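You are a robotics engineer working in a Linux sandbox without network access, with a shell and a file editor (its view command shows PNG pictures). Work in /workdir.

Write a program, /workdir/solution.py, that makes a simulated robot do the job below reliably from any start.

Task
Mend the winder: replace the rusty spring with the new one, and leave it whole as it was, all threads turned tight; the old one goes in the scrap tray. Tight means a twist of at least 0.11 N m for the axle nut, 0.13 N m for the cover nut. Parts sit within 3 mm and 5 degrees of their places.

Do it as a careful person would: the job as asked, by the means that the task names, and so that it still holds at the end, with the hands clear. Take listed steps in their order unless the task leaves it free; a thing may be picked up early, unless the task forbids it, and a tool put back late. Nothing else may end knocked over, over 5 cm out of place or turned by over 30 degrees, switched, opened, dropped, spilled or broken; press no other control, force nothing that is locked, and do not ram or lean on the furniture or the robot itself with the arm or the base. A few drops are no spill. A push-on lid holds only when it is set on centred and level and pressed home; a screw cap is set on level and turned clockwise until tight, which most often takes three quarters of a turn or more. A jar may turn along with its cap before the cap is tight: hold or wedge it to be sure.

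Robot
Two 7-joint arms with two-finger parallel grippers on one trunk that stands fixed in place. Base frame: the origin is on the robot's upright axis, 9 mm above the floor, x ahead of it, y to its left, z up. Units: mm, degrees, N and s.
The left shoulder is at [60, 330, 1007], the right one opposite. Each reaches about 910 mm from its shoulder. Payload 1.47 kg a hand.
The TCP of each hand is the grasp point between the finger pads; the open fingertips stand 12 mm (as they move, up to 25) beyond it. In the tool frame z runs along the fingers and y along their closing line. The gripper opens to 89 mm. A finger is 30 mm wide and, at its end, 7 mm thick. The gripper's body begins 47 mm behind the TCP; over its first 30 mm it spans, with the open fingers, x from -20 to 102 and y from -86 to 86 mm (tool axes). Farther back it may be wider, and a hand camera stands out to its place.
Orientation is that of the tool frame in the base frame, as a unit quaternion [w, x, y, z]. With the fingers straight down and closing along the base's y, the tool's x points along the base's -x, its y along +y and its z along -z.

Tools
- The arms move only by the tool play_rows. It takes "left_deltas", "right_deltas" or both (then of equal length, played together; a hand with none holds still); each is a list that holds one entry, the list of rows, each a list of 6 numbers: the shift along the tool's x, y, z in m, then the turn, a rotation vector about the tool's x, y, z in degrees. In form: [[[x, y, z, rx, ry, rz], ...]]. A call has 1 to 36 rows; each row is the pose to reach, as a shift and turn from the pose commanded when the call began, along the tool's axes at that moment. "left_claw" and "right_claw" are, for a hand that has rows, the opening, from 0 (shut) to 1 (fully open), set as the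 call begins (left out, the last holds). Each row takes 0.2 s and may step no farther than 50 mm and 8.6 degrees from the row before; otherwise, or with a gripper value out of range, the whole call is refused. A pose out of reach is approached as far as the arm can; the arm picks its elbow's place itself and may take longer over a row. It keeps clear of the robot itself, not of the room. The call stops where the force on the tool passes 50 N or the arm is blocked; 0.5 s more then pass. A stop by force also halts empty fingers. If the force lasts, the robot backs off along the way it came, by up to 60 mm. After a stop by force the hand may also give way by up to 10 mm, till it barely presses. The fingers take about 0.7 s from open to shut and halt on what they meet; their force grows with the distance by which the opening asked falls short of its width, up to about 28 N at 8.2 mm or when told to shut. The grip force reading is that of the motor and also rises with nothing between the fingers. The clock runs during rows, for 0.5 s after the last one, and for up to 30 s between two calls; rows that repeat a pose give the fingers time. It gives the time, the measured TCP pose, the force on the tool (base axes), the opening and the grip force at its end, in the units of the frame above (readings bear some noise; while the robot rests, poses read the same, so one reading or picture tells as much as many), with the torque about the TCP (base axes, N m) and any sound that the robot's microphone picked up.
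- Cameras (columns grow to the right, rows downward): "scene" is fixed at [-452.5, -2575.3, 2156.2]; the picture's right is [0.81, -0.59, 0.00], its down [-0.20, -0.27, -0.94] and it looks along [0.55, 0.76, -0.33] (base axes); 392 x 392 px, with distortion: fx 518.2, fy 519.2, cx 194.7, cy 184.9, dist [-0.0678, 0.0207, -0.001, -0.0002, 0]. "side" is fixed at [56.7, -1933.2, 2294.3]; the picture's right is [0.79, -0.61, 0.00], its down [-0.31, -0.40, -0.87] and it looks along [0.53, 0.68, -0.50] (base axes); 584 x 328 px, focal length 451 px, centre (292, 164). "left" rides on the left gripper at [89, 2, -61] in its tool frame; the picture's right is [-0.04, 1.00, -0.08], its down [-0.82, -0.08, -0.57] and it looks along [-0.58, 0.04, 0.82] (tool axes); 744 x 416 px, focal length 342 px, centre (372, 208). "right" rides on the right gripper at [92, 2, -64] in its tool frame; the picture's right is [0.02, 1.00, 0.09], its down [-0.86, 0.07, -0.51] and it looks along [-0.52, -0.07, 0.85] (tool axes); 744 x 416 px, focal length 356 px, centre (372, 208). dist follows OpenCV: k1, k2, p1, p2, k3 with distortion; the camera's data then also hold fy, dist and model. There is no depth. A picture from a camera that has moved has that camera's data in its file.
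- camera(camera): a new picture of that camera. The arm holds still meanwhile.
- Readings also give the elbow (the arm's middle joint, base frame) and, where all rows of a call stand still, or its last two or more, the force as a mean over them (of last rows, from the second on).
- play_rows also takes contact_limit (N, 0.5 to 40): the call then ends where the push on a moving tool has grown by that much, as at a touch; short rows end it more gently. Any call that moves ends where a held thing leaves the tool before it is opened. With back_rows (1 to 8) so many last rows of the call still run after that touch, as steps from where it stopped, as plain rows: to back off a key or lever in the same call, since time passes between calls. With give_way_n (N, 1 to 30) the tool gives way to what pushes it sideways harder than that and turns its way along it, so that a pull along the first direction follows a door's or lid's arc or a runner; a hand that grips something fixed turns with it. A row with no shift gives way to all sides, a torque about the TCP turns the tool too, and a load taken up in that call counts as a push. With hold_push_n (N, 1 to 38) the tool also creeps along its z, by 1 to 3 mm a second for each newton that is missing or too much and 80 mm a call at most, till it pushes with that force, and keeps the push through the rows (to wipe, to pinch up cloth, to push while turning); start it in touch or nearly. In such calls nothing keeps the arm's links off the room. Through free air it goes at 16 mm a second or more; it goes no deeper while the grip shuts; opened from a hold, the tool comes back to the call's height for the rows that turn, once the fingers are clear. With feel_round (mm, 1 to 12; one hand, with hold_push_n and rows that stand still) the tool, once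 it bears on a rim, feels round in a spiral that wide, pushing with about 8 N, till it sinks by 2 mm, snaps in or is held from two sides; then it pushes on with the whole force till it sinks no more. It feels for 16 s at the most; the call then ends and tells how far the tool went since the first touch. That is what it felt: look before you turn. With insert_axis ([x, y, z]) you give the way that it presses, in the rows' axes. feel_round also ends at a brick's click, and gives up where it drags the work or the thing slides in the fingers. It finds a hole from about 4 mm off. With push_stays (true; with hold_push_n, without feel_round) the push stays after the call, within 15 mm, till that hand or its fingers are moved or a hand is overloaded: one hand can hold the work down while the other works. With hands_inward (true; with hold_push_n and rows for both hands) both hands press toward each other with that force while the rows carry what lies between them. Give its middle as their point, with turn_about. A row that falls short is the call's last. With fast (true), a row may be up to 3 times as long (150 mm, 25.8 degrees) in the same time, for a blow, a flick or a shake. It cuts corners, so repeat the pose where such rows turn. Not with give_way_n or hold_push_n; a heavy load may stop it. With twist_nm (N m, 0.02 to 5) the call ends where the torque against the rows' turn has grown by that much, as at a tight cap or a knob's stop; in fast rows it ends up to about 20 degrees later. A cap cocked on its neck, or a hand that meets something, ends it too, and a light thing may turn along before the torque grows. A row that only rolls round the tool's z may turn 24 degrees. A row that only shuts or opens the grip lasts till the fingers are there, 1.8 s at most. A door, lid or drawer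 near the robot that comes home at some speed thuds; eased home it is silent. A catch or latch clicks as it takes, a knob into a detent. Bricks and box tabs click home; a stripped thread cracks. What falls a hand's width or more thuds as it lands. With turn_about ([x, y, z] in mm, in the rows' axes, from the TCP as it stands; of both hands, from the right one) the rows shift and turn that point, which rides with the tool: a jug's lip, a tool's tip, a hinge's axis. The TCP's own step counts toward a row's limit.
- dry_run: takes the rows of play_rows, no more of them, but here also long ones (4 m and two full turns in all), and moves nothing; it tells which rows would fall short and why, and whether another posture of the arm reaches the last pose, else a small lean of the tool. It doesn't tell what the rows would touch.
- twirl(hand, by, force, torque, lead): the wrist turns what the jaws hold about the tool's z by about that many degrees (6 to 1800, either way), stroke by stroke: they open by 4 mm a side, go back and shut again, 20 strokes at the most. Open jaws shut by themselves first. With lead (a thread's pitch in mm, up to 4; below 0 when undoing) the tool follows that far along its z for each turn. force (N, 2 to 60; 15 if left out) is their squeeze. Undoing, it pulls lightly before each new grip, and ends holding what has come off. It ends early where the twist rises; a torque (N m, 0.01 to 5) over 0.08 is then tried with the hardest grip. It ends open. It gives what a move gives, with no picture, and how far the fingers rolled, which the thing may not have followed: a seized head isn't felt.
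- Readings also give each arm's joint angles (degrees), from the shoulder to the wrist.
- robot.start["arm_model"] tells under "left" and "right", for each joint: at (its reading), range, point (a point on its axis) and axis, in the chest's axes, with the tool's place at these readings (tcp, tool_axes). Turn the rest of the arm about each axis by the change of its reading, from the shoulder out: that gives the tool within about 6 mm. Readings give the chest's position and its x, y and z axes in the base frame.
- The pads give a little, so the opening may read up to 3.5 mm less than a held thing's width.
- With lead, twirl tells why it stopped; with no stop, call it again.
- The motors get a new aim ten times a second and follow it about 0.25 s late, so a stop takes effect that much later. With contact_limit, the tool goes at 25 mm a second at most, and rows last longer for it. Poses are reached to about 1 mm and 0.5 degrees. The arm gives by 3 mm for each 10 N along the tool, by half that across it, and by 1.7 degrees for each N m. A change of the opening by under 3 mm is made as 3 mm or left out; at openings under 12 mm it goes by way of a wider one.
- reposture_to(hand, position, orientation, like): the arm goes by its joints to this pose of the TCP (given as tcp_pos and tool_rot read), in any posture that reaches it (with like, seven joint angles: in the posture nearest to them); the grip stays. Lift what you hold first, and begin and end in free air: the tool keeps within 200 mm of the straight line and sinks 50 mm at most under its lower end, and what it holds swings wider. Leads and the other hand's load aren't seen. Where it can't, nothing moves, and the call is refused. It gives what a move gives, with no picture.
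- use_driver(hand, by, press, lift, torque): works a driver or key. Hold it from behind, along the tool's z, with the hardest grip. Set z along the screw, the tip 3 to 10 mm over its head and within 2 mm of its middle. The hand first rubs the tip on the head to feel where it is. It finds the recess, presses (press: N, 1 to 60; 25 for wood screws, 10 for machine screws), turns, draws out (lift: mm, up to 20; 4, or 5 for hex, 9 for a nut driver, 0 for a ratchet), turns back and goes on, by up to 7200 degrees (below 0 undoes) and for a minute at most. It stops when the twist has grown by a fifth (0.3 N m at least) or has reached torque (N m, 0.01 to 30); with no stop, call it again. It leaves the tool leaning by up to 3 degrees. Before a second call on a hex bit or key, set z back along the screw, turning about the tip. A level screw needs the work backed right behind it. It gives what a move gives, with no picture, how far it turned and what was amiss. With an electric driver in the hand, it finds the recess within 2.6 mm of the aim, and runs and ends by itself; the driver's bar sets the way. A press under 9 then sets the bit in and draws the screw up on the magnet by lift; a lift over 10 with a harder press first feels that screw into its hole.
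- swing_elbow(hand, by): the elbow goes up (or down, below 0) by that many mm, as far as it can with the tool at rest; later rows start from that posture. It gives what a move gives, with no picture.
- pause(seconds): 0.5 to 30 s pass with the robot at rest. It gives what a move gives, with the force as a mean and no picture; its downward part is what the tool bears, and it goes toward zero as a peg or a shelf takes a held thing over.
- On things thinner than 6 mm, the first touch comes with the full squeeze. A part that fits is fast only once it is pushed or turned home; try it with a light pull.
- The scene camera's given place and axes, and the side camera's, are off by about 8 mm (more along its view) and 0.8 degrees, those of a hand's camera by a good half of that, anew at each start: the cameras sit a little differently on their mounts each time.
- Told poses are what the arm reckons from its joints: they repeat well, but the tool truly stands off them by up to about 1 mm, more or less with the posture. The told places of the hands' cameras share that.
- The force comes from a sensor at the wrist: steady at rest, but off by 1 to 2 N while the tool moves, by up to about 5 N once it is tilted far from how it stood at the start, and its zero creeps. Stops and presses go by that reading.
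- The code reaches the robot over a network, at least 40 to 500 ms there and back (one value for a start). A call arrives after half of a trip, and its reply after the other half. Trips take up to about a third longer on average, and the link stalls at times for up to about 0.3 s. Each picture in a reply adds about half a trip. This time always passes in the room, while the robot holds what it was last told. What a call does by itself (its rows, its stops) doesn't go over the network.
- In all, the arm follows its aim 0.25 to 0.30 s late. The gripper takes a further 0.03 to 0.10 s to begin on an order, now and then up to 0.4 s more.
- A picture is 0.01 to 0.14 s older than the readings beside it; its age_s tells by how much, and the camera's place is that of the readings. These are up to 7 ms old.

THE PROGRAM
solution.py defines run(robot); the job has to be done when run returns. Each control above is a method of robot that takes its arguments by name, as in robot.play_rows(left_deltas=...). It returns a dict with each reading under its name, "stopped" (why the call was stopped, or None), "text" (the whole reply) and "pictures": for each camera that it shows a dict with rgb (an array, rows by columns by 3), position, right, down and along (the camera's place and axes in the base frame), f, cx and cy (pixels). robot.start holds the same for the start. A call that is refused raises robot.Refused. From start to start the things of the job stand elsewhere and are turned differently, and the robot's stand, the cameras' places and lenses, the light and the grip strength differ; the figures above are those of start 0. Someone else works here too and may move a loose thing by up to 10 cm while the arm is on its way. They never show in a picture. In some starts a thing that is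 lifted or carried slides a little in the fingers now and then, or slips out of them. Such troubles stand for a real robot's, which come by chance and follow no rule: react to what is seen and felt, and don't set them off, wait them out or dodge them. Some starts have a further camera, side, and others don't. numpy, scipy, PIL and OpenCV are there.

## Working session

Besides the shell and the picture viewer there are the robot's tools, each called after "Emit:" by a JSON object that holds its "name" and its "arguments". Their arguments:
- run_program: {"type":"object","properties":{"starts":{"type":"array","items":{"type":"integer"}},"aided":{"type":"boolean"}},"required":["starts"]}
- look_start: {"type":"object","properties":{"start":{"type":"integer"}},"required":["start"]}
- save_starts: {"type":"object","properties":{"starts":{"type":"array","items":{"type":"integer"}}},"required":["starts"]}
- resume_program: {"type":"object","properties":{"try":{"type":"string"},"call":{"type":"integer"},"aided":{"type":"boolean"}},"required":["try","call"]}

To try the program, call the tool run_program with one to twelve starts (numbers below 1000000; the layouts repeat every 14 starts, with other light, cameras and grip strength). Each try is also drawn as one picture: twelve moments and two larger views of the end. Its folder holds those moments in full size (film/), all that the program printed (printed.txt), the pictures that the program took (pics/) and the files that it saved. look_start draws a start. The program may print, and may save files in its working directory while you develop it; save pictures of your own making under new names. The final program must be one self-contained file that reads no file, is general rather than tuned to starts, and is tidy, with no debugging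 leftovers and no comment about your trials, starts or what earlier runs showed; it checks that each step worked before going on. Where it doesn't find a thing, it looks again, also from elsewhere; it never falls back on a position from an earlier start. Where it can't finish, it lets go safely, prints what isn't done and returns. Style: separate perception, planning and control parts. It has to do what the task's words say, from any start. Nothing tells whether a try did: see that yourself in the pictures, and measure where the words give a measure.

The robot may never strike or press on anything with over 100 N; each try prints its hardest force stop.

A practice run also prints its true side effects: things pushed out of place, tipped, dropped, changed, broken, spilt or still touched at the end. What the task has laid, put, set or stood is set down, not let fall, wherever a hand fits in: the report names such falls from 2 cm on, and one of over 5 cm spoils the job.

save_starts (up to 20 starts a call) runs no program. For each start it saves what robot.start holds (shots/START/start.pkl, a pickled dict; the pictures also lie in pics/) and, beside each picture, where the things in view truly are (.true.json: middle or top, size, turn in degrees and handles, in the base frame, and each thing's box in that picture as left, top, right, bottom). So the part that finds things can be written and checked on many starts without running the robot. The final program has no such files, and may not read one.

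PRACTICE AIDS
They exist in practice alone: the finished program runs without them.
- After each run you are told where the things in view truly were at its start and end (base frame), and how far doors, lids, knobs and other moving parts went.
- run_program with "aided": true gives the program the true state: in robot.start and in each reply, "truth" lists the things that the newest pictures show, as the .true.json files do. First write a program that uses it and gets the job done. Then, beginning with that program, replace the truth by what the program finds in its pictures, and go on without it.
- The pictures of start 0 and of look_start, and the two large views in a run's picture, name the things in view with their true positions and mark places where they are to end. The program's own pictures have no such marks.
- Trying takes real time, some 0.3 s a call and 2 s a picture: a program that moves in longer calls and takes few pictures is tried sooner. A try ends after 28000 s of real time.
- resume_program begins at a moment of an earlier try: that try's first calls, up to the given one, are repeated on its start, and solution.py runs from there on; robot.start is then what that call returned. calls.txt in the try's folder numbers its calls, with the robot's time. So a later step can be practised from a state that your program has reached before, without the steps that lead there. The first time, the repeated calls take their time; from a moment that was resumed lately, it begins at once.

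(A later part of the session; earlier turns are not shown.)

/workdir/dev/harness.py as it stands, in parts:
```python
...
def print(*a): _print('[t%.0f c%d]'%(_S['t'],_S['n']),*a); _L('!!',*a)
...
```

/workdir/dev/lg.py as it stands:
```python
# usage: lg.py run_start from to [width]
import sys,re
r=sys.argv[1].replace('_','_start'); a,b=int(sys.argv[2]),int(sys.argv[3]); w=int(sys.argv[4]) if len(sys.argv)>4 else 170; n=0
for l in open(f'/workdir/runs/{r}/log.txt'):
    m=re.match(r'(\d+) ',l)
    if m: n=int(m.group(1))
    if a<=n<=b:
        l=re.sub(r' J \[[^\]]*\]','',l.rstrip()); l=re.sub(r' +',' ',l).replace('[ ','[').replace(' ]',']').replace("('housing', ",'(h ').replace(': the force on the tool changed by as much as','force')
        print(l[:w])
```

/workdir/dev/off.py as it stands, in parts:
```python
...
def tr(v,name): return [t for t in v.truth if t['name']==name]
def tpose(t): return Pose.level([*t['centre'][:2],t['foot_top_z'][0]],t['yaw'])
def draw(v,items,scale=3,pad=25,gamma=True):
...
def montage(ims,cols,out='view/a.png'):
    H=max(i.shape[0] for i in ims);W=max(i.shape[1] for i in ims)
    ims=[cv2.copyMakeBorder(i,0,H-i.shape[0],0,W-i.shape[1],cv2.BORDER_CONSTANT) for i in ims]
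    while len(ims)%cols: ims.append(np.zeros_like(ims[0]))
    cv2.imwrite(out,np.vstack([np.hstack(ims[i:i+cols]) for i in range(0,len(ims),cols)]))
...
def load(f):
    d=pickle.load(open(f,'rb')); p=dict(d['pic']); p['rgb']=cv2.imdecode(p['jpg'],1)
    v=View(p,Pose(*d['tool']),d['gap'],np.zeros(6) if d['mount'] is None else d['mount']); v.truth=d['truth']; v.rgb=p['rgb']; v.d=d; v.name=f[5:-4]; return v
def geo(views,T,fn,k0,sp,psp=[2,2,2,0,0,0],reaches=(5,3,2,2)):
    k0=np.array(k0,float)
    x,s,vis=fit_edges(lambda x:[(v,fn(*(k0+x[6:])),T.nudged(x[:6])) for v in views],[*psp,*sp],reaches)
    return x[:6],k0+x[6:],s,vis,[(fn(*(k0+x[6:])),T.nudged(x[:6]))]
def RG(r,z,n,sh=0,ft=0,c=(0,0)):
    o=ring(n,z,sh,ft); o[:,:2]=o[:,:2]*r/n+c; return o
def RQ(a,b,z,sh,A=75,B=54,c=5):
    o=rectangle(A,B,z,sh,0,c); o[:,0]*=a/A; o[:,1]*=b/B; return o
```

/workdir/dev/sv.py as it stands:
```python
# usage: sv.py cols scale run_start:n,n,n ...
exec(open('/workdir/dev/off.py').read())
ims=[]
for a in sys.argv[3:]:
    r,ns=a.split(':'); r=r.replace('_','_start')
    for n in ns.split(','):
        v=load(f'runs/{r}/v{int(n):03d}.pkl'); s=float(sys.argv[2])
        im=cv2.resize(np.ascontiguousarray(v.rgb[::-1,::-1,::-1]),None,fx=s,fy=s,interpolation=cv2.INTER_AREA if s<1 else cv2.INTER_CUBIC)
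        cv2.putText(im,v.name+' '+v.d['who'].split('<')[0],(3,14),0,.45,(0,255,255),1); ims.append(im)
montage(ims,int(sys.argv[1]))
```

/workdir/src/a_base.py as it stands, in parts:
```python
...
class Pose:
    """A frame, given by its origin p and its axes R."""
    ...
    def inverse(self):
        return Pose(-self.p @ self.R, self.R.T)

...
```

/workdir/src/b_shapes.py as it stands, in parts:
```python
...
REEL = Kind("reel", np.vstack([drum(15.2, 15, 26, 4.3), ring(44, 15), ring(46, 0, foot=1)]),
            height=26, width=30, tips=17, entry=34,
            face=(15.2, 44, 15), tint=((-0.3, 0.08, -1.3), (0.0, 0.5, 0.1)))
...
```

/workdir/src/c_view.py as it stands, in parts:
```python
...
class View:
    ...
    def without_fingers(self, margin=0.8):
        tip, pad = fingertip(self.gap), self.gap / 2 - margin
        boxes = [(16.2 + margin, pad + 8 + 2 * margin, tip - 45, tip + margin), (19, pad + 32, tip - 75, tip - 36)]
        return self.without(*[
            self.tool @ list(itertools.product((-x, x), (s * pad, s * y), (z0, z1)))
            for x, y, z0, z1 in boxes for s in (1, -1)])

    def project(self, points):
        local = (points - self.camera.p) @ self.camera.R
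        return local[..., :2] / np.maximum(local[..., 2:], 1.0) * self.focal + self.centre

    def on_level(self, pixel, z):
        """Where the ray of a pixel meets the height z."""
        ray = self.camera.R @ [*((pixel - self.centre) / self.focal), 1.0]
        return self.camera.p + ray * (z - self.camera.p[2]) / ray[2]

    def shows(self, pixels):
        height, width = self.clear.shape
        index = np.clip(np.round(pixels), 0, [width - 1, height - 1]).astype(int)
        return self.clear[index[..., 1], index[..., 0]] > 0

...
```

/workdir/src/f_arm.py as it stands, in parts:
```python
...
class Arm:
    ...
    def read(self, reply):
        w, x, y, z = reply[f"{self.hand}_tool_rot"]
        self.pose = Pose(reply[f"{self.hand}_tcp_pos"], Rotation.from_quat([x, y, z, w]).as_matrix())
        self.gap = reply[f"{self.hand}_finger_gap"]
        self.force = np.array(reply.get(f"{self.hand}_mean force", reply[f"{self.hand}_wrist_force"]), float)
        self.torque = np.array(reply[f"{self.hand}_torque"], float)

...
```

```bash
cd /workdir && python dev/lg.py 013_8 301 345 190 | grep -v "grip<close\|PIC\|rest<go\|view_of\|straddle\|expected\|spot12"; echo; python dev/lg.py 013_8 380 451 150 | grep -v "grip<close\|PIC\|rest<go\|view_of\|straddle\|expected\|spot12\|trim" | grep -v "swing<screw.* g2[5-9]"| awk '!/swing<screw/ || /STOP/ || NR%5==0'
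```

```text
301 t662 L tighten<screw<put_on [737.3 156.5 812.1] y27.7 l0.4 g22.4 F [0. -1.3 -0.] Tz0.15
302 t663 L tighten<screw<put_on [737.3 156.5 812.1] y24.5 l0.4 g22.4 F [0.6 -0.7 0.2] Tz0.16
303 t665 L tighten<screw<put_on [737.3 156.5 812.1] y21.7 l0.4 g21.9 F [0.2 -0.7 -0.] Tz0.19
304 t666 L grip<screw<put_on [737.3 156.5 812.1] y21.2 l0.4 g30.4 F [0.4 -0.7 0.1] Tz0.00
305 t668 L swing<screw<put_on [737. 156. 812.3] y-0.3 l0.4 g30.4 F [0.1 -0.8 0.2] Tz-0.01
 = winder winder housing [737.3 156.1 742.2] y-94.3 l0.0 true [737.5 156.9 742.] y-94 tilt 0 ERR [-0.2 -0.9 0.2]
 = rise 0.3 axle nut [737.3 156.1 784.5] y-94.3 l0.0 true [737. 157. 784.5] y179 tilt 0 ERR [0.3 -0.9 -0.]
## 11 fit the cover call 307 t 670.5 cpu 4
 = measure cover [677.6 335.8 741.6] y-94.1 l0.0 true [677.5 336.9 742.5] y-94 tilt 0 ERR [0. -1.2 -0.9]
316 t685 L slide<pick<pick_loose [677. 336.2 801.2] y-4.2 l0.4 g42.0 F [0.2 -0.7 -0.7] Tz-0.01
317 t688 L move<go<put_on [737.6 156.1 848.8] y-4.2 l0.4 g42.0 F [0.4 -0.6 -0.4] Tz0.00
 = held cover [738.1 155.9 798.5] y-94.0 l0.1 true [738.5 156.9 799.5] y-94 tilt 0 ERR [-0.5 -1. -1.]
319 t690 L move<trim<put_on [737. 156.4 822.4] y-4.2 l0.4 g42.0 F [0.2 -0.7 -0.6] Tz0.00
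320 t691 L move<trim<put_on [737. 156.4 822.7] y-4.2 l0.4 g42.0 F [0.2 -0.7 -0.6] Tz0.00
321 t693 L move<trim<put_on [737.3 155.3 822.5] y-4.7 l0.2 g42.0 F [0.1 -0.8 -0.4] Tz0.01
322 t694 L slide<put_on<install [736.9 155.6 819.8] y-4.5 l0.1 g42.0 F [0.6 -0.2 -0.5] Tz0.00 STOP 3 force w
323 t712 L feel_for_hole<put_on<install [735.7 156.1 807.4] y-6.0 l0.4 g42.0 F [-0. -0.7 3.8] Tz-0.15 the left tool went since the first touch: [-1.4, 0.6, -0.6]
324 t714 L slide<put_on<install [735.3 156. 807.4] y-5.7 l0.5 g42.0 F [0.9 1.1 0.5] Tz-0.06 STOP 2 force w
325 t716 L grip<release<put_on [734.4 154.5 807.3] y-5.4 l0.0 g51.2 F [0.3 -0.2 0.1] Tz-0.01
326 t717 L move<release<put_on [734.8 154.8 829.6] y-5.4 l0.0 g51.2 F [0.4 -0.6 0.1] Tz0.01
 = winder winder housing [736.5 155.2 742.2] y-93.3 l0.0 true [737.5 156.9 742.] y-94 tilt 0 ERR [-1. -1.7 0.2]
 = winder winder housing [736.5 155.2 742.2] y-93.3 l0.0 true [737.5 156.9 742.] y-94 tilt 0 ERR [-1. -1.7 0.2]
 = rise -0.0 cover [736.5 155.2 758.2] y-93.3 l0.0 true [736.2 156. 758.5] y-93 tilt 0 ERR [0.4 -0.7 -0.3]
## 12 fit the cover nut call 328 t 719.0 cpu 5
 = measure cover nut [690.1 22.5 742.1] y0.0 l0.0 true [690. 24. 742.] y-104 tilt 0 ERR [0.1 -1.5 0.1]
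337 t732 L slide<pick<pick_loose [687.1 22.4 782.4] y-3.4 l20.2 g19.6 F [0.4 -0.7 0.4] Tz0.03
338 t735 L move<go<put_on [769.9 69. 829.4] y-20.4 l20.3 g19.6 F [0.4 -0.7 0.] Tz0.02
 = held cover nut [772.6 68. 798.8] y-16.9 l3.4 true [772. 69. 799.] y-121 tilt 0 ERR [0.6 -1. -0.2]
 = winder winder housing [736.5 155.1 741.9] y-93.3 l0.0 true [737.5 156.9 742.] y-94 tilt 0 ERR [-1. -1.9 -0.1]
340 t737 L move<trim<put_on [770.9 69.7 822.8] y-20.3 l17.0 g19.6 F [0.2 -0.9 0.2] Tz0.03
341 t739 L move<trim<put_on [772.2 69.3 822.6] y-19.8 l16.5 g19.6 F [0.3 -0.6 -0.2] Tz0.02
342 t740 L move<trim<put_on [771.7 68.1 822.7] y-20.5 l17.2 g19.6 F [0.3 -0.8 -0.1] Tz0.04
343 t748 L feel_for_hole<put_on<install [772.2 69.2 816.1] y-20.2 l16.8 g18.9 F [-0.4 0.5 4.8] Tz0.02 STOP 4 : it sank and bears again, or is held from two the left tool went since the first
344 t750 L grip<screw<put_on [772.2 69.2 816.1] y-20.2 l16.8 g26.9 F [0.2 -0.6 0.1] Tz0.03
345 t751 L move<trim<screw [770.4 70.1 811.8] y-20.3 l19.9 g26.9 F [0.7 -0.6 -0.1] Tz0.03

387 t857 L swing<screw<put_on [769. 69.8 812.8] y-19.0 l20.3 g18.9 F [1.5 0.9 0.9] Tz0.06 STOP 11 : the torque grew by the amount asked; the com
388 t858 L tighten<screw<put_on [769. 69.9 812.8] y-21.8 l20.2 g18.9 F [-0. -0.1 0.3] Tz0.18
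389 t860 L tighten<screw<put_on [769. 70. 812.8] y-24.6 l20.3 g18.9 F [0. -0.5 0.6] Tz0.22
390 t861 L grip<screw<put_on [769. 70. 812.8] y-25.0 l20.4 g26.9 F [-0.1 -0.4 0.4] Tz0.01
 = winder winder housing [736.9 155.9 741.7] y-93.6 l0.0 true [737.5 156.9 742.] y-94 tilt 0 ERR [-0.7 -1.1 -0.3]
 = rise 1.0 cover nut [772.4 69.4 781.7] y-93.6 l0.0 true [772. 70. 781.] y-135 tilt 0 ERR [0.4 -0.6 0.7]
## 13 fit the cover nut call 393 t 865.5 cpu 5
 = measure cover nut [751.9 255.7 742.1] y0.0 l0.0 true [752. 257. 742.] y24 tilt 0 ERR [-0.1 -1.3 0.1]
402 t880 L slide<pick<pick_loose [752.4 255.7 779.9] y-3.9 l0.1 g18.9 F [-0.1 -0.9 -0.1] Tz0.00
403 t883 L move<go<put_on [698.6 198. 826.3] y-0.2 l0.2 g18.9 F [0.3 0. 0.3] Tz-0.01
 = held cover nut [698.6 197.7 798.4] y3.8 l2.3 true [698. 199. 799.] y27 tilt 0 ERR [0.6 -1.3 -0.6]
 = winder winder housing [736.9 155.6 741.8] y-93.6 l0.0 true [737.5 156.9 742.] y-94 tilt 0 ERR [-0.7 -1.4 -0.2]
408 t894 L feel_for_hole<put_on<install [701.4 199. 813.5] y-0.3 l2.2 g18.9 F [-0.2 0.5 5.1] Tz-0.02 STOP 4 : it sank and bears again, or is held from
409 t896 L grip<screw<put_on [701.4 199.1 813.5] y-0.3 l2.2 g26.9 F [0.6 -0.3 0.3] Tz-0.01
418 t922 L swing<screw<put_on [699.2 198.8 809.] y-150.0 l0.2 g19.6 F [3.1 1. 0.2] Tz-0.01
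428 t976 L swing<screw<put_on [698.8 198.4 808.8] y-31.2 l0.2 g20.1 F [0.3 -0.1 0.1] Tz-0.10 STOP 28 : the torque grew by the amount asked; the com
429 t977 L tighten<screw<put_on [698.9 198.4 808.8] y-33.8 l0.2 g20.1 F [0.3 -0.4 0.3] Tz0.08
430 t979 L tighten<screw<put_on [698.9 198.5 808.8] y-36.8 l0.2 g20.1 F [0.4 -0.3 0.1] Tz0.13
431 t980 L tighten<screw<put_on [698.9 198.7 808.8] y-39.7 l0.2 g19.6 F [0.5 0.2 -0.1] Tz0.11
432 t982 L tighten<screw<put_on [698.9 198.7 808.8] y-43.0 l0.1 g19.6 F [0.5 -0.7 0.4] Tz0.02
434 t986 L swing<screw<put_on [698.2 198.5 808.8] y149.6 l0.2 g20.1 F [0.6 0.5 0.4] Tz-0.14 STOP 2 : the torque grew by the amount asked; the comm
435 t988 L tighten<screw<put_on [698.3 198.6 808.9] y147.2 l0.2 g20.1 F [0.7 0.1 0.] Tz0.12
436 t989 L tighten<screw<put_on [698.4 198.6 808.9] y144.4 l0.2 g20.1 F [0.9 -0.2 0.2] Tz0.16
437 t991 L tighten<screw<put_on [698.6 198.8 808.9] y141.1 l0.2 g20.1 F [0.9 -0.4 -0.1] Tz0.15
438 t992 L tighten<screw<put_on [698. 199. 808.4] y138.3 l0.3 g20.1 F [1.4 1.3 0.5] Tz0.14
439 t994 L tighten<screw<put_on [698. 199. 808.4] y135.0 l0.3 g20.1 F [0.9 0.9 0.] Tz0.09
440 t995 L tighten<screw<put_on [697.9 199.2 808.4] y131.8 l0.3 g19.6 F [0.3 1.4 0.5] Tz0.09
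441 t996 L tighten<screw<put_on [698.1 198.9 808.4] y129.3 l0.3 g19.6 F [0.6 2.1 0.5] Tz0.09
442 t998 L tighten<screw<put_on [698.3 198.7 808.4] y125.9 l0.0 g19.2 F [0.2 0.6 0.5] Tz-0.02
444 t1001 L swing<screw<put_on [698.2 198.3 808.8] y149.6 l0.0 g19.6 F [0.1 -0.5 0.5] Tz-0.08 STOP 3 : the torque grew by the amount asked; the comm
445 t1003 L tighten<screw<put_on [698.7 198.6 808.8] y147.4 l0.1 g19.6 F [1.9 -1. 0.3] Tz0.17
446 t1004 L tighten<screw<put_on [698.7 198.8 808.8] y144.4 l0.3 g19.6 F [2.7 -1.6 0.3] Tz0.22
447 t1006 L grip<screw<put_on [698.7 198.8 808.8] y143.8 l0.3 g26.4 F [0.7 -0.5 0.2] Tz-0.01
 = winder winder housing [736.9 155.7 741.8] y-93.6 l0.0 true [737.5 156.9 742.] y-94 tilt 0 ERR [-0.7 -1.3 -0.2]
 = rise 0.1 cover nut [698.4 198.2 780.9] y-93.6 l0.0 true [699. 199. 781.] y-2 tilt 0 ERR [-0.6 -0.8 -0.1]
451 t1015 L move<rest<withdraw [619.7 330.1 976.1] y0.3 l0.3 g88.7 F [0.2 -0.3 0.2] Tz-0.02
!! The winder is mended and the rusty spring is in the scrap tray.
```

```bash
cd /workdir && grep PIC runs/013_start0/log.txt | awk '{print $1,$3,$6,$7,$8,$9,$10}' | awk '{k=$3$4$5; if(k!=p) print; p=k}' | tr '\n' ';'; echo; python dev/lg.py 013_0 200 212 200;  echo; grep -n "50 N\|passed" runs/013_start13/log.txt | cut -c1-200
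```

```text
4 v001 [734.0, 125.0, 761.0], -88.0, 0);63 v010 [733.0, 126.0, 761.0], -88.0, 0);281 v032 [732.0, 126.0, 761.0], -88.0, 0);452 v048 [722.0, 132.0, 761.0], -89.0, 0);
200 t409 L move<go<view_of [717.8 164.1 877.6] y-15.2 l19.7 g88.8 F [-0.7 0. 0.1] Tz0.01
201 PIC v018 view_of<find<remove (h [733.0, 126.0, 761.0], -88.0, 0)
 = spot12 z740 rusty spring [733.3 147.8 742.1] y0.0 l0.0 true [732. 148. 740.] y-88 tilt 0 ERR [1.3 -0.2 2.1]
202 t412 L move<go<straddle [732.9 146.7 806.7] y1.7 l0.1 g60.0 F [-0.5 0. 0.4] Tz0.00
203 PIC v019 straddle<pick<remove (h [733.0, 126.0, 761.0], -88.0, 0)
 = winder winder housing [733.3 148. 735.6] y-88.3 l0.0 true [732.2 148. 736.] y-88 tilt 0 ERR [1.1 0. -0.4]
204 t414 L move<trim<straddle [733.2 148. 782.2] y1.7 l0.1 g60.0 F [-0.6 -0.1 0.3] Tz0.01
205 t416 L slide<straddle<pick [733. 148.3 764.5] y1.7 l0.1 g60.0 F [-0.3 0. 0.3] Tz0.00
206 t417 L grip<close_on<pick [733.1 148.3 764.7] y1.7 l0.1 g60.0 F [-0.4 0. 0.3] Tz0.00
207 t418 L grip<close_on<pick [733.2 148. 765.3] y1.7 l0.3 g51.9 F [-0.1 -0.6 0.8] Tz-0.01
208 t420 L slide<pick<remove [733.2 148. 765.2] y1.7 l0.4 g51.9 F [0.2 -0.7 0.2] Tz0.00 STOP 2 force w
209 t420 L slide<pick<remove [733.3 148. 765.2] y1.7 l0.4 g51.9 F [-1.5 0. 1.7] Tz0.00
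!! While trying to take off the rusty spring: the rusty spring did not come up.
210 t422 L grip<free_hand<_att [733.1 148. 764.6] y1.7 l0.4 g61.2 F [-0.7 -0.1 0.6] Tz0.00
211 t425 L slide<free_hand<_att [733.4 148.6 823.3] y1.7 l0.3 g61.2 F [-0.6 0. 0.2] Tz0.00
212 t427 L move<go<view_of [717.1 166.3 878.2] y-15.5 l20.3 g88.8 F [-0.6 -0.1 0.3] Tz0.01

197:170 t337 L grip<close_on<pick [714.4  94.4 797.7] y-3.6 l0.3 g29.9 F [-0.5 -0.1  1.7] Tz0.01 J [19, 58, 2, 56, -1, 66, 17] STOP  2 : the force on the tool passed its limit at 50  
```

```bash
cd /workdir && python dev/lg.py 013_13 163 174 200; echo; python dev/lg.py 013_0 385 452 150 | grep -v "grip<close\|PIC\|rest<go\|view_of\|straddle\|expected\|spot12" | tail -52
```

```text
163 t330 L move<go<straddle [714.5 93.4 827.6] y-3.6 l0.2 g38.8 F [0. -0.3 0.6] Tz0.00
164 PIC v017 straddle<pick<remove (h [714.0, 73.0, 765.0], -93.0, 0)
 = winder winder housing [714.7 93.9 740.1] y-92.9 l0.0 true [715.2 95. 740.] y-93 tilt 0 ERR [-0.4 -1.1 0.1]
165 t331 L move<trim<straddle [714.8 93.6 815.1] y-3.1 l0.3 g38.8 F [0.1 -0.4 0.3] Tz0.01
166 t332 L move<trim<straddle [714.7 93.7 815.1] y-3.1 l0.5 g38.8 F [0.3 -0.3 0.2] Tz0.01
167 t333 L move<trim<straddle [714.8 93.6 815.1] y-3.6 l0.3 g38.8 F [0.2 -0.2 0.5] Tz0.00
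168 t334 L slide<straddle<pick [714.8 94.2 798.6] y-3.6 l0.3 g38.8 F [0.1 -0.5 0.3] Tz0.01
169 t336 L grip<close_on<pick [714.8 94.2 798.5] y-3.6 l0.3 g38.8 F [0.1 -0.5 0.3] Tz0.01
170 t337 L grip<close_on<pick [714.4 94.4 797.7] y-3.6 l0.3 g29.9 F [-0.5 -0.1 1.7] Tz0.01 STOP 2 : the force on the tool passed its limit at 50
171 t339 L slide<pick<remove [714.1 94.4 834.9] y-3.6 l0.3 g29.9 F [0.1 -0.4 -0.7] Tz0.00
 spot reel [682.5 246.7 739.6]
172 t341 L move<go<lay_down [682.4 247.6 839.4] y-3.6 l0.3 g29.9 F [0.2 -0.4 -0.6] Tz0.00
173 t346 L slide<lay_down<park [682.7 246.9 781.6] y-3.6 l0.3 g29.9 F [0.2 -0.5 0.5] Tz0.01 STOP 18 force
174 t347 L grip<release<lay_down [682.7 246.9 781.6] y-3.6 l0.3 g39.3 F [0.1 -0.4 0.3] Tz0.01

401 t813 L swing<screw<put_on [774.6 68.8 805.9] y-75.0 l25.0 g20.1 F [-1.3 -0.5 -0.7] Tz0.06
402 t815 L swing<screw<put_on [773.5 63.3 807.5] y34.8 l25.1 g26.7 F [-0.3 0.1 0.5] Tz-0.01
403 t817 L swing<screw<put_on [775.3 67.4 807.1] y-75.5 l24.9 g18.3 F [-1.8 -3. 0.5] Tz0.07
404 t819 L tighten<screw<put_on [775.3 67.5 807.1] y-78.2 l25.0 g18.3 F [-0.3 -3.4 0.3] Tz0.06
405 t820 L tighten<screw<put_on [775.5 67.3 806.8] y-81.3 l24.7 g18.3 F [-1.4 -2.9 0.7] Tz0.07
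406 t821 L tighten<screw<put_on [775.5 67.5 807.3] y-84.2 l25.0 g18.3 F [0.1 -4. 0.6] Tz0.06
407 t823 L tighten<screw<put_on [774.3 67.6 808.2] y-86.3 l25.4 g18.3 F [3.6 -5.5 0.7] Tz0.08
408 t824 L tighten<screw<put_on [773.5 68. 809.] y-88.3 l25.5 g18.3 F [8.1 -7.6 0.6] Tz0.06 left hand out of reach, approached as far as the arm can: 
409 t825 L tighten<screw<put_on [772. 69.2 809.6] y-89.9 l25.5 g18.3 F [8.8 -7.5 1.] Tz0.07
410 t827 L tighten<screw<put_on [769. 71.2 809.] y-91.7 l25.2 g18.3 F [7.4 -5.8 0.8] Tz0.08 left hand out of reach, approached as far as the arm can: 
411 t828 L tighten<screw<put_on [767.8 71.7 809.4] y-93.1 l25.2 g18.3 F [9.2 -6.1 1.5] Tz0.08
412 t829 L tighten<screw<put_on [763. 72.9 807.3] y-94.9 l24.7 g18.3 F [6.1 -4.7 1.] Tz0.07
413 t831 L tighten<screw<put_on [762.2 73.2 808.4] y-96.9 l24.7 g18.3 F [8.4 -6.3 0.9] Tz0.08 left hand out of reach, approached as far as the arm can
414 t834 L swing<screw<put_on [755.4 68.6 805.] y44.1 l25.5 g27.3 F [1.1 -2.1 0.4] Tz-0.02
415 t836 L swing<screw<put_on [759.4 78.8 805.4] y-66.6 l24.9 g18.3 F [4.3 1.4 0.6] Tz0.10
416 t840 L swing<screw<put_on [755.6 68.7 805.] y44.0 l25.7 g26.7 F [-0.4 -0.6 1.9] Tz0.02
417 t842 L swing<screw<put_on [759.6 78.5 805.5] y-66.5 l24.9 g18.3 F [5.5 1.1 1.9] Tz0.10
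418 t845 L swing<screw<put_on [755.8 69.3 805.2] y43.8 l25.4 g27.3 F [0.7 0.7 2.2] Tz-0.03
419 t848 L swing<screw<put_on [759.6 77.5 805.6] y-66.5 l24.9 g18.3 F [7.2 0.4 1.1] Tz0.12
420 t851 L swing<screw<put_on [755.4 69.1 805.2] y43.9 l25.9 g27.3 F [-0.2 -0.5 2.3] Tz-0.01
421 t853 L swing<screw<put_on [759.5 78.2 805.2] y-66.4 l25.0 g18.3 F [6.2 0.4 0.5] Tz0.08
422 t856 L swing<screw<put_on [755.6 68.8 805.1] y43.8 l25.7 g26.7 F [0. -1.3 1.5] Tz0.03
423 t858 L swing<screw<put_on [759.9 77.8 805.2] y-66.4 l24.9 g18.3 F [5.2 0.6 1.3] Tz0.11
424 t861 L swing<screw<put_on [755.1 68.4 805.1] y43.8 l25.9 g27.3 F [0.2 -1.9 1.5] Tz-0.01
425 t864 L swing<screw<put_on [759.2 78.6 804.8] y-66.1 l25.0 g18.3 F [5.4 1.3 1.1] Tz0.12
426 t867 L swing<screw<put_on [755.4 68.5 805.2] y43.8 l25.6 g27.3 F [-1. -1.1 2.1] Tz0.00
427 t870 L swing<screw<put_on [755. 73.5 805.] y-14.3 l25.5 g18.3 F [1.7 -1. 1.5] Tz-0.02 STOP 11 : the torque grew by the amount asked; the com
428 t871 L tighten<screw<put_on [755. 73.9 804.9] y-17.0 l25.5 g18.3 F [-0.7 -0.9 1.1] Tz0.05
429 t873 L tighten<screw<put_on [755.8 74.4 804.9] y-19.9 l25.5 g18.3 F [-1. -1.5 0.5] Tz0.03
430 t874 L tighten<screw<put_on [756. 74.9 804.8] y-23.3 l25.4 g18.3 F [-3. -2.2 0.7] Tz0.04
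431 t875 L tighten<screw<put_on [756.2 75.3 805.] y-26.0 l25.4 g18.3 F [-3. -2.5 0.7] Tz0.04
432 t877 L tighten<screw<put_on [756.5 75.8 805.] y-29.3 l25.4 g18.3 F [-3.2 -3.1 -0.2] Tz0.04
433 t878 L tighten<screw<put_on [756.8 76.6 805.1] y-32.3 l25.3 g18.3 F [-3.9 -3.5 0.3] Tz0.02
434 t880 L tighten<screw<put_on [757.1 77.1 805.] y-35.3 l25.3 g18.3 F [-4.4 -3.6 0.3] Tz0.00
435 t881 L tighten<screw<put_on [757.2 77.3 804.7] y-38.2 l25.3 g18.3 F [-4.9 -3.6 0.3] Tz0.02
436 t882 L tighten<screw<put_on [757.5 77.8 804.7] y-41.4 l25.5 g18.3 F [-6.3 -4.3 1.1] Tz0.01
437 t884 L tighten<screw<put_on [758.3 78.1 804.6] y-44.1 l25.3 g18.3 F [-7.7 -4.1 1.7] Tz-0.01
438 t886 L swing<screw<put_on [756.7 60.1 804.9] y34.9 l25.7 g27.6 F [-1.5 5.1 -0.2] Tz0.03
439 t888 L swing<screw<put_on [755.2 62.3 805.3] y34.7 l25.9 g20.1 F [-0.8 0.4 0.4] Tz0.01 STOP 2 : the torque grew by the amount asked; the comm
440 t889 L tighten<screw<put_on [754.9 62.8 805.3] y32.0 l26.0 g20.1 F [-1. 0.5 0.3] Tz0.01
441 t891 L tighten<screw<put_on [754.7 63.1 805.1] y29.1 l25.8 g20.1 F [-2.8 0. 0.2] Tz0.04
442 t892 L tighten<screw<put_on [754.6 63.8 805.2] y25.9 l25.9 g20.1 F [-2.9 -1. 0.1] Tz0.01
443 t893 L tighten<screw<put_on [754.1 64.5 805.1] y23.1 l25.8 g20.1 F [-4.5 -1.3 0.5] Tz0.03
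444 t895 L tighten<screw<put_on [754. 65.2 805.2] y19.9 l25.7 g20.1 F [-4.8 -2.1 0.2] Tz0.01
445 t896 L tighten<screw<put_on [753.9 65.8 805.2] y16.9 l25.5 g20.1 F [-5.5 -1.9 0.7] Tz0.02
446 t898 L tighten<screw<put_on [753.7 66.7 804.9] y13.7 l25.6 g20.1 F [-5.8 -2.8 0.9] Tz0.01
447 t899 L tighten<screw<put_on [753.5 67.2 805.1] y10.7 l25.6 g20.1 F [-6.1 -2.5 0.8] Tz0.03
448 t900 L tighten<screw<put_on [753.8 68.3 805.2] y7.8 l25.6 g20.1 F [-6.6 -3. 0.5] Tz0.07
449 t903 L grip<screw<put_on [753.6 68.4 805.1] y7.8 l25.6 g26.7 F [-0.7 -0.3 -0.] Tz0.03
450 t904 L swing<screw<put_on [761.4 76.5 805.2] y-20.3 l25.9 g27.6 F [-1.3 -3.5 0.] Tz0.05
 = winder winder housing None true [721.6 154. 736.] y-89 tilt 0
!! While trying to fit the cover nut: the winder is not where it was.
```

```bash
cd /workdir && grep "^170 " runs/013_start13/log.txt | cut -c100-600; python dev/lg.py 013_3 152 181 170 | grep -v "trim<\|spot170"; for s in 0 13; do n=$(grep '^## 11' runs/013_start$s/log.txt | awk '{print $7}'); python dev/lg.py 013_$s $((n+10)) $((n+22)) 190 | grep "put_on\|held\|rise"; done; python dev/sv.py 2 1 013_3:19,20
```

```text
 58, 2, 56, -1, 66, 17] STOP  2 : the force on the tool passed its limit at 50  
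152 t303 L grip<close_on<draw_off [736.7 167.8 827.7] y-150.0 l0.3 g31.3 F [0.6 0.1 0.3] Tz0.00
153 t305 L grip<close_on<draw_off [736.7 167.8 827.7] y-150.0 l0.3 g23.6 F [0.6 0. 0.3] Tz0.00
154 t306 L swing<draw_off<unscrew [736.6 167.8 827.7] y-130.1 l0.4 g23.6 F [0.5 0.1 0.3] Tz0.01
155 t307 L swing<draw_off<unscrew [737.3 167.8 829.3] y-120.3 l0.4 g23.6 F [0. 0.9 -0.1] Tz0.00
156 t308 L swing<draw_off<unscrew [736.9 167.5 831.] y-109.9 l0.4 g23.6 F [0.6 0.1 -0.3] Tz0.00
157 t309 L swing<draw_off<unscrew [736.8 167.5 834.2] y-100.2 l0.5 g23.6 F [0.5 0.2 -0.2] Tz0.00
158 t311 L swing<unscrew<remove [736.6 167.9 833.5] y0.0 l0.4 g23.6 F [0.6 0.2 0.1] Tz0.00
 spot axle nut [583.8 80.6 752.3]
159 t314 L move<go<lay_down [583.6 81.2 837.1] y-0.1 l0.3 g8.4 F [0.4 -0.2 0.5] Tz0.01 STOP 8 : the held thing left the tool; the commanded p
!! While trying to take off the axle nut: a move was stopped.
160 t315 L grip<free_hand<_att [584. 80.9 836.8] y-0.2 l0.3 g17.1 F [0.5 -0. 0.3] Tz0.01
161 t316 L slide<free_hand<_att [583.8 81.2 839.] y-0.2 l0.3 g17.1 F [0.6 0.2 0.3] Tz0.01
162 t318 L move<go<view_of [706.1 161.4 942.5] y-13.5 l20.2 g88.7 F [1.2 0.2 -0.2] Tz-0.03
163 PIC v016 view_of<find<remove (h [736.0, 146.0, 778.0], -92.0, 0)
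 = spot12 z800 axle nut None true [597. 81. 752.5] y-163 tilt 0
164 t320 L move<go<view_of [565.5 -1.6 874.4] y-32.3 l20.2 g88.7 F [1.2 0.6 -0.1] Tz-0.06
165 PIC v017 view_of<look_closer<find (h [736.0, 146.0, 778.0], -92.0, 0)
 = spot40 z752 axle nut [597.7 80.8 752.3] y0.0 l0.0 true [597. 81. 752.5] y-163 tilt 0 ERR [0.7 -0.2 -0.2]
## 5 take off the reel call 165 t 320.2 cpu 2
166 t323 L move<go<view_of [705.8 162. 910.2] y-13.5 l20.0 g88.7 F [1. 0.3 -0.2] Tz-0.02
167 PIC v018 view_of<find<remove (h [736.0, 146.0, 778.0], -92.0, 0)
 = spot12 z768 reel [736.9 167.4 768.8] y0.0 l0.0 true [737. 167. 769.] y-92 tilt 0 ERR [-0.1 0.4 -0.2]
168 t325 L move<go<straddle [737. 167.5 839.] y-2.7 l0.1 g38.8 F [0.6 0.2 0.2] Tz0.00
169 PIC v019 straddle<pick<remove (h [736.0, 146.0, 778.0], -92.0, 0)
 = winder winder housing [736.7 168.1 752.1] y-92.2 l0.0 true [736.8 168. 753.] y-92 tilt 0 ERR [-0.1 0.2 -0.9]
173 t330 L slide<straddle<pick [736.9 167.7 810.] y-2.7 l0.2 g38.8 F [0.5 -0.2 0.3] Tz0.00
174 t331 L grip<close_on<pick [736.8 167.7 810.1] y-2.7 l0.2 g38.8 F [0.5 0. 0.4] Tz0.00
175 t332 L grip<close_on<pick [736.8 167.8 810.1] y-2.5 l0.2 g30.1 F [0.4 0.1 0.4] Tz0.01
176 t334 L slide<pick<remove [736.3 167.8 846.3] y-2.5 l0.1 g30.1 F [0.5 0. -0.8] Tz0.00
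 spot reel [616.8 167.6 752.3]
177 t336 L move<go<lay_down [634.4 166.9 850.3] y-2.5 l0.3 g14.9 F [0.8 0. 0.2] Tz0.00 STOP 7 : the held thing left the tool; the commanded p
!! While trying to take off the reel: a move was stopped.
178 t338 L move<go<view_of [706.1 162.1 910.4] y-13.2 l19.6 g88.7 F [1.2 0.3 -0.2] Tz-0.03
179 PIC v020 view_of<find<remove (h [735.0, 146.0, 778.0], -92.0, 0)
 = spot12 z768 reel None true [658. 150. 749.] y-71 tilt 14
180 t340 L move<go<view_of [635.9 163.1 910.8] y-15.0 l20.2 g88.7 F [1. 0.3 -0.3] Tz-0.02
181 PIC v021 view_of<find<remove (h [735.0, 146.0, 778.0], -92.0, 0)
 = spot12 z768 reel None true [658. 150. 749.] y-71 tilt 14
355 t726 L move<go<put_on [730.6 147.4 843.6] y1.3 l0.5 g42.0 F [-0.7 -0.1 -0.5] Tz0.01
356 PIC v043 check_hold<put_on<install (h [732.0, 126.0, 761.0], -89.0, 0)
 = held cover [730.6 148.1 793.5] y-88.9 l0.5 true [730.6 148. 793.5] y-89 tilt 0 ERR [-0. 0.1 0.]
357 t728 L move<trim<put_on [731.7 148.6 816.9] y1.3 l0.4 g42.0 F [-0.2 0. -0.3] Tz0.02
358 t729 L move<trim<put_on [731.8 146.9 816.8] y1.7 l0.5 g42.0 F [-0.2 -0.1 -0.3] Tz0.01
359 t730 L move<trim<put_on [731.4 148.5 816.7] y1.7 l0.9 g42.0 F [-0.3 0.1 -0.5] Tz0.01
360 t733 L slide<put_on<install [732.2 148.1 802.6] y1.7 l0.4 g42.0 F [-0.1 0.2 0.4] Tz0.03 STOP 8 force w
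361 t734 L grip<release<put_on [731.6 148.8 802.8] y1.7 l0.8 g51.3 F [-0.4 0.1 0.5] Tz0.02
362 t736 L move<release<put_on [732.2 148.2 823.1] y1.7 l0.8 g51.3 F [-0.3 0. 0.2] Tz0.01
 = rise -0.1 cover [732.2 148.8 751.5] y-88.5 l0.0 true [732.6 149. 751.5] y-89 tilt 0 ERR [-0.5 -0.2 0.]
319 t609 L move<go<put_on [715. 92.9 847.4] y-3.6 l0.4 g42.0 F [0. -0.5 -0.4] Tz0.01
320 PIC v041 check_hold<put_on<install (h [715.0, 72.0, 765.0], -93.0, 0)
 = held cover [715.2 92.7 796.6] y-93.5 l0.2 true [716.5 93.9 796.5] y-94 tilt 0 ERR [-1.3 -1.2 0.1]
321 t611 L move<trim<put_on [714.2 93.6 822.] y-3.1 l0.3 g42.0 F [0. -0.4 -0.7] Tz0.01
322 t612 L move<trim<put_on [714.2 93.2 820.4] y-3.6 l0.6 g42.0 F [0. -0.3 -0.6] Tz0.02
323 t613 L move<trim<put_on [714.1 92.5 820.6] y-3.6 l0.4 g42.0 F [-0.1 -0.3 -0.7] Tz0.01
324 t614 L slide<put_on<install [714.6 92.6 818.4] y-3.6 l0.3 g42.0 F [-0.1 -0.3 -0.7] Tz0.01 STOP 3 force w
325 t632 L feel_for_hole<put_on<install [713.5 92.8 806.] y-3.2 l0.1 g42.0 F [-0.2 0.1 3.6] Tz0.06 the left tool went since the first touch: [-1.4, 0.0, -0.7]
326 t633 L slide<put_on<install [713.5 92.8 806.] y-3.2 l0.0 g42.0 F [1.8 0.7 1.1] Tz0.06 STOP 2 force w
327 t634 L grip<release<put_on [712.5 91.8 806.2] y-3.3 l0.6 g51.2 F [0.2 -0.1 0.4] Tz0.01
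328 t636 L move<release<put_on [712.1 92. 826.4] y-3.3 l0.6 g51.2 F [0. -0.4 0.2] Tz0.00
 = rise -0.1 cover [713.9 92.6 755.1] y-92.7 l0.0 true [715.2 93. 756.5] y-93 tilt 0 ERR [-1.3 -0.3 -1.4]
```

View /workdir/view/a.png

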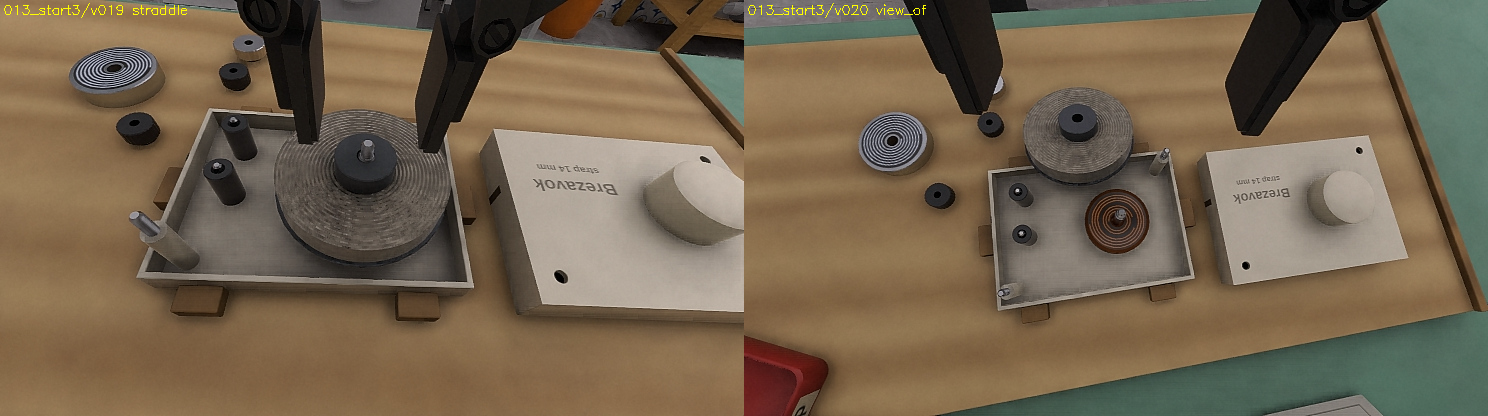

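```bash
cd /workdir && cat > /tmp/t.py <<'E'
exec(open('/workdir/dev/off.py').read())
vs=[load(f) for f in sorted(glob.glob('runs/013_start3/v0*.pkl'))[19:]]
W=Pose(*vs[0].d['winder'])
vs=[v.without_fingers() for v in vs if v.shows(v.project(W@np.array([[60.,0,0]])))[0]]
print(len(vs))
v=load('runs/013_start3/v020.pkl'); u=load('runs/013_start3/v019.pkl')
def tri(pa,pb):
    M=0;b=0
    for w,p in ((u,pa),(v,pb)):
        p=np.array([743-p[0],415-p[1]],float); r=w.on_level(p,700)-w.camera.p; A=np.eye(3)-np.outer(r,r)/(r@r); M=M+A;b=b+A@w.camera.p
    return W.inverse()@np.linalg.solve(M,b)
print('roller1',tri((235,120),(1018-744,190)),'roller2',tri((218,166),(1021-744,233)))
print('chock corner',tri((172,307),(1021-744,321)),tri((440,313),(1173-744,298)),tri((474,186),(1193-744,199)))
x,k,s,vis,it=geo(vs,W,lambda a,b,c,d,z:np.vstack([RQ(a,b,z,1)+[22,*[0]*10],RQ(c,d,z,-1)+[22,*[0]*10]]),[74.6,53.7,72,51.1,16],[1,1,1,1,1],[2,2,0,0,0,1]); print(x,k,s,vis)
rs=[]
for f in sorted(glob.glob('runs/013_start[08]/v0*.pkl')):
    w=load(f); t=tr(w,'strap reel')
    if t and w.d['who'].split('<')[0] in('view_of','straddle') and 'reel' in w.d['step'] and t[0]['foot_top_z'][0]<745:
        T=tpose(t[0]); x,k,s,vis,it=geo([w.without_fingers()],T,lambda a,b,c,d,e:np.vstack([RG(a,26,15),RG(4.3,26,4.3,-1),RG(b,c,44),RG(d,e,46,0,1)]),[15.2,44,15,46,0],[.5,1,1,1,1]); print(w.name,x[:3],k,'%.2f'%s); rs.append(draw(w,[(REEL.outline,T)],-450))
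montage(rs[:3],3)
E
python /tmp/t.py
```

```text
11
roller1 [ 71.73 -30.91  28.96] roller2 [72.23  1.48 29.08]
chock corner [82.51 64.22  7.98] [-33.58  65.61  17.63] [-66.89  -9.89   9.52]
[-0.33 -0.35  0.    0.    0.   -0.02] [75.01 53.93 72.3  51.22 15.23] 0.8469539375928677 0.7777349768875192
013_start0/v033 [-0.49  0.47 -2.05] [15.07 44.68 15.27 46.    0.  ] 0.91
013_start0/v034 [-2.06  0.79 -2.4 ] [15.08 44.93 15.62 46.72 -0.26] 0.92
013_start8/v031 [-0.83 -0.83 -0.78] [14.99 44.25 12.43 46.    0.  ] 0.92
013_start8/v032 [-0.76 -0.67 -0.19] [15.32 44.02 15.85 45.78  0.11] 0.93
```

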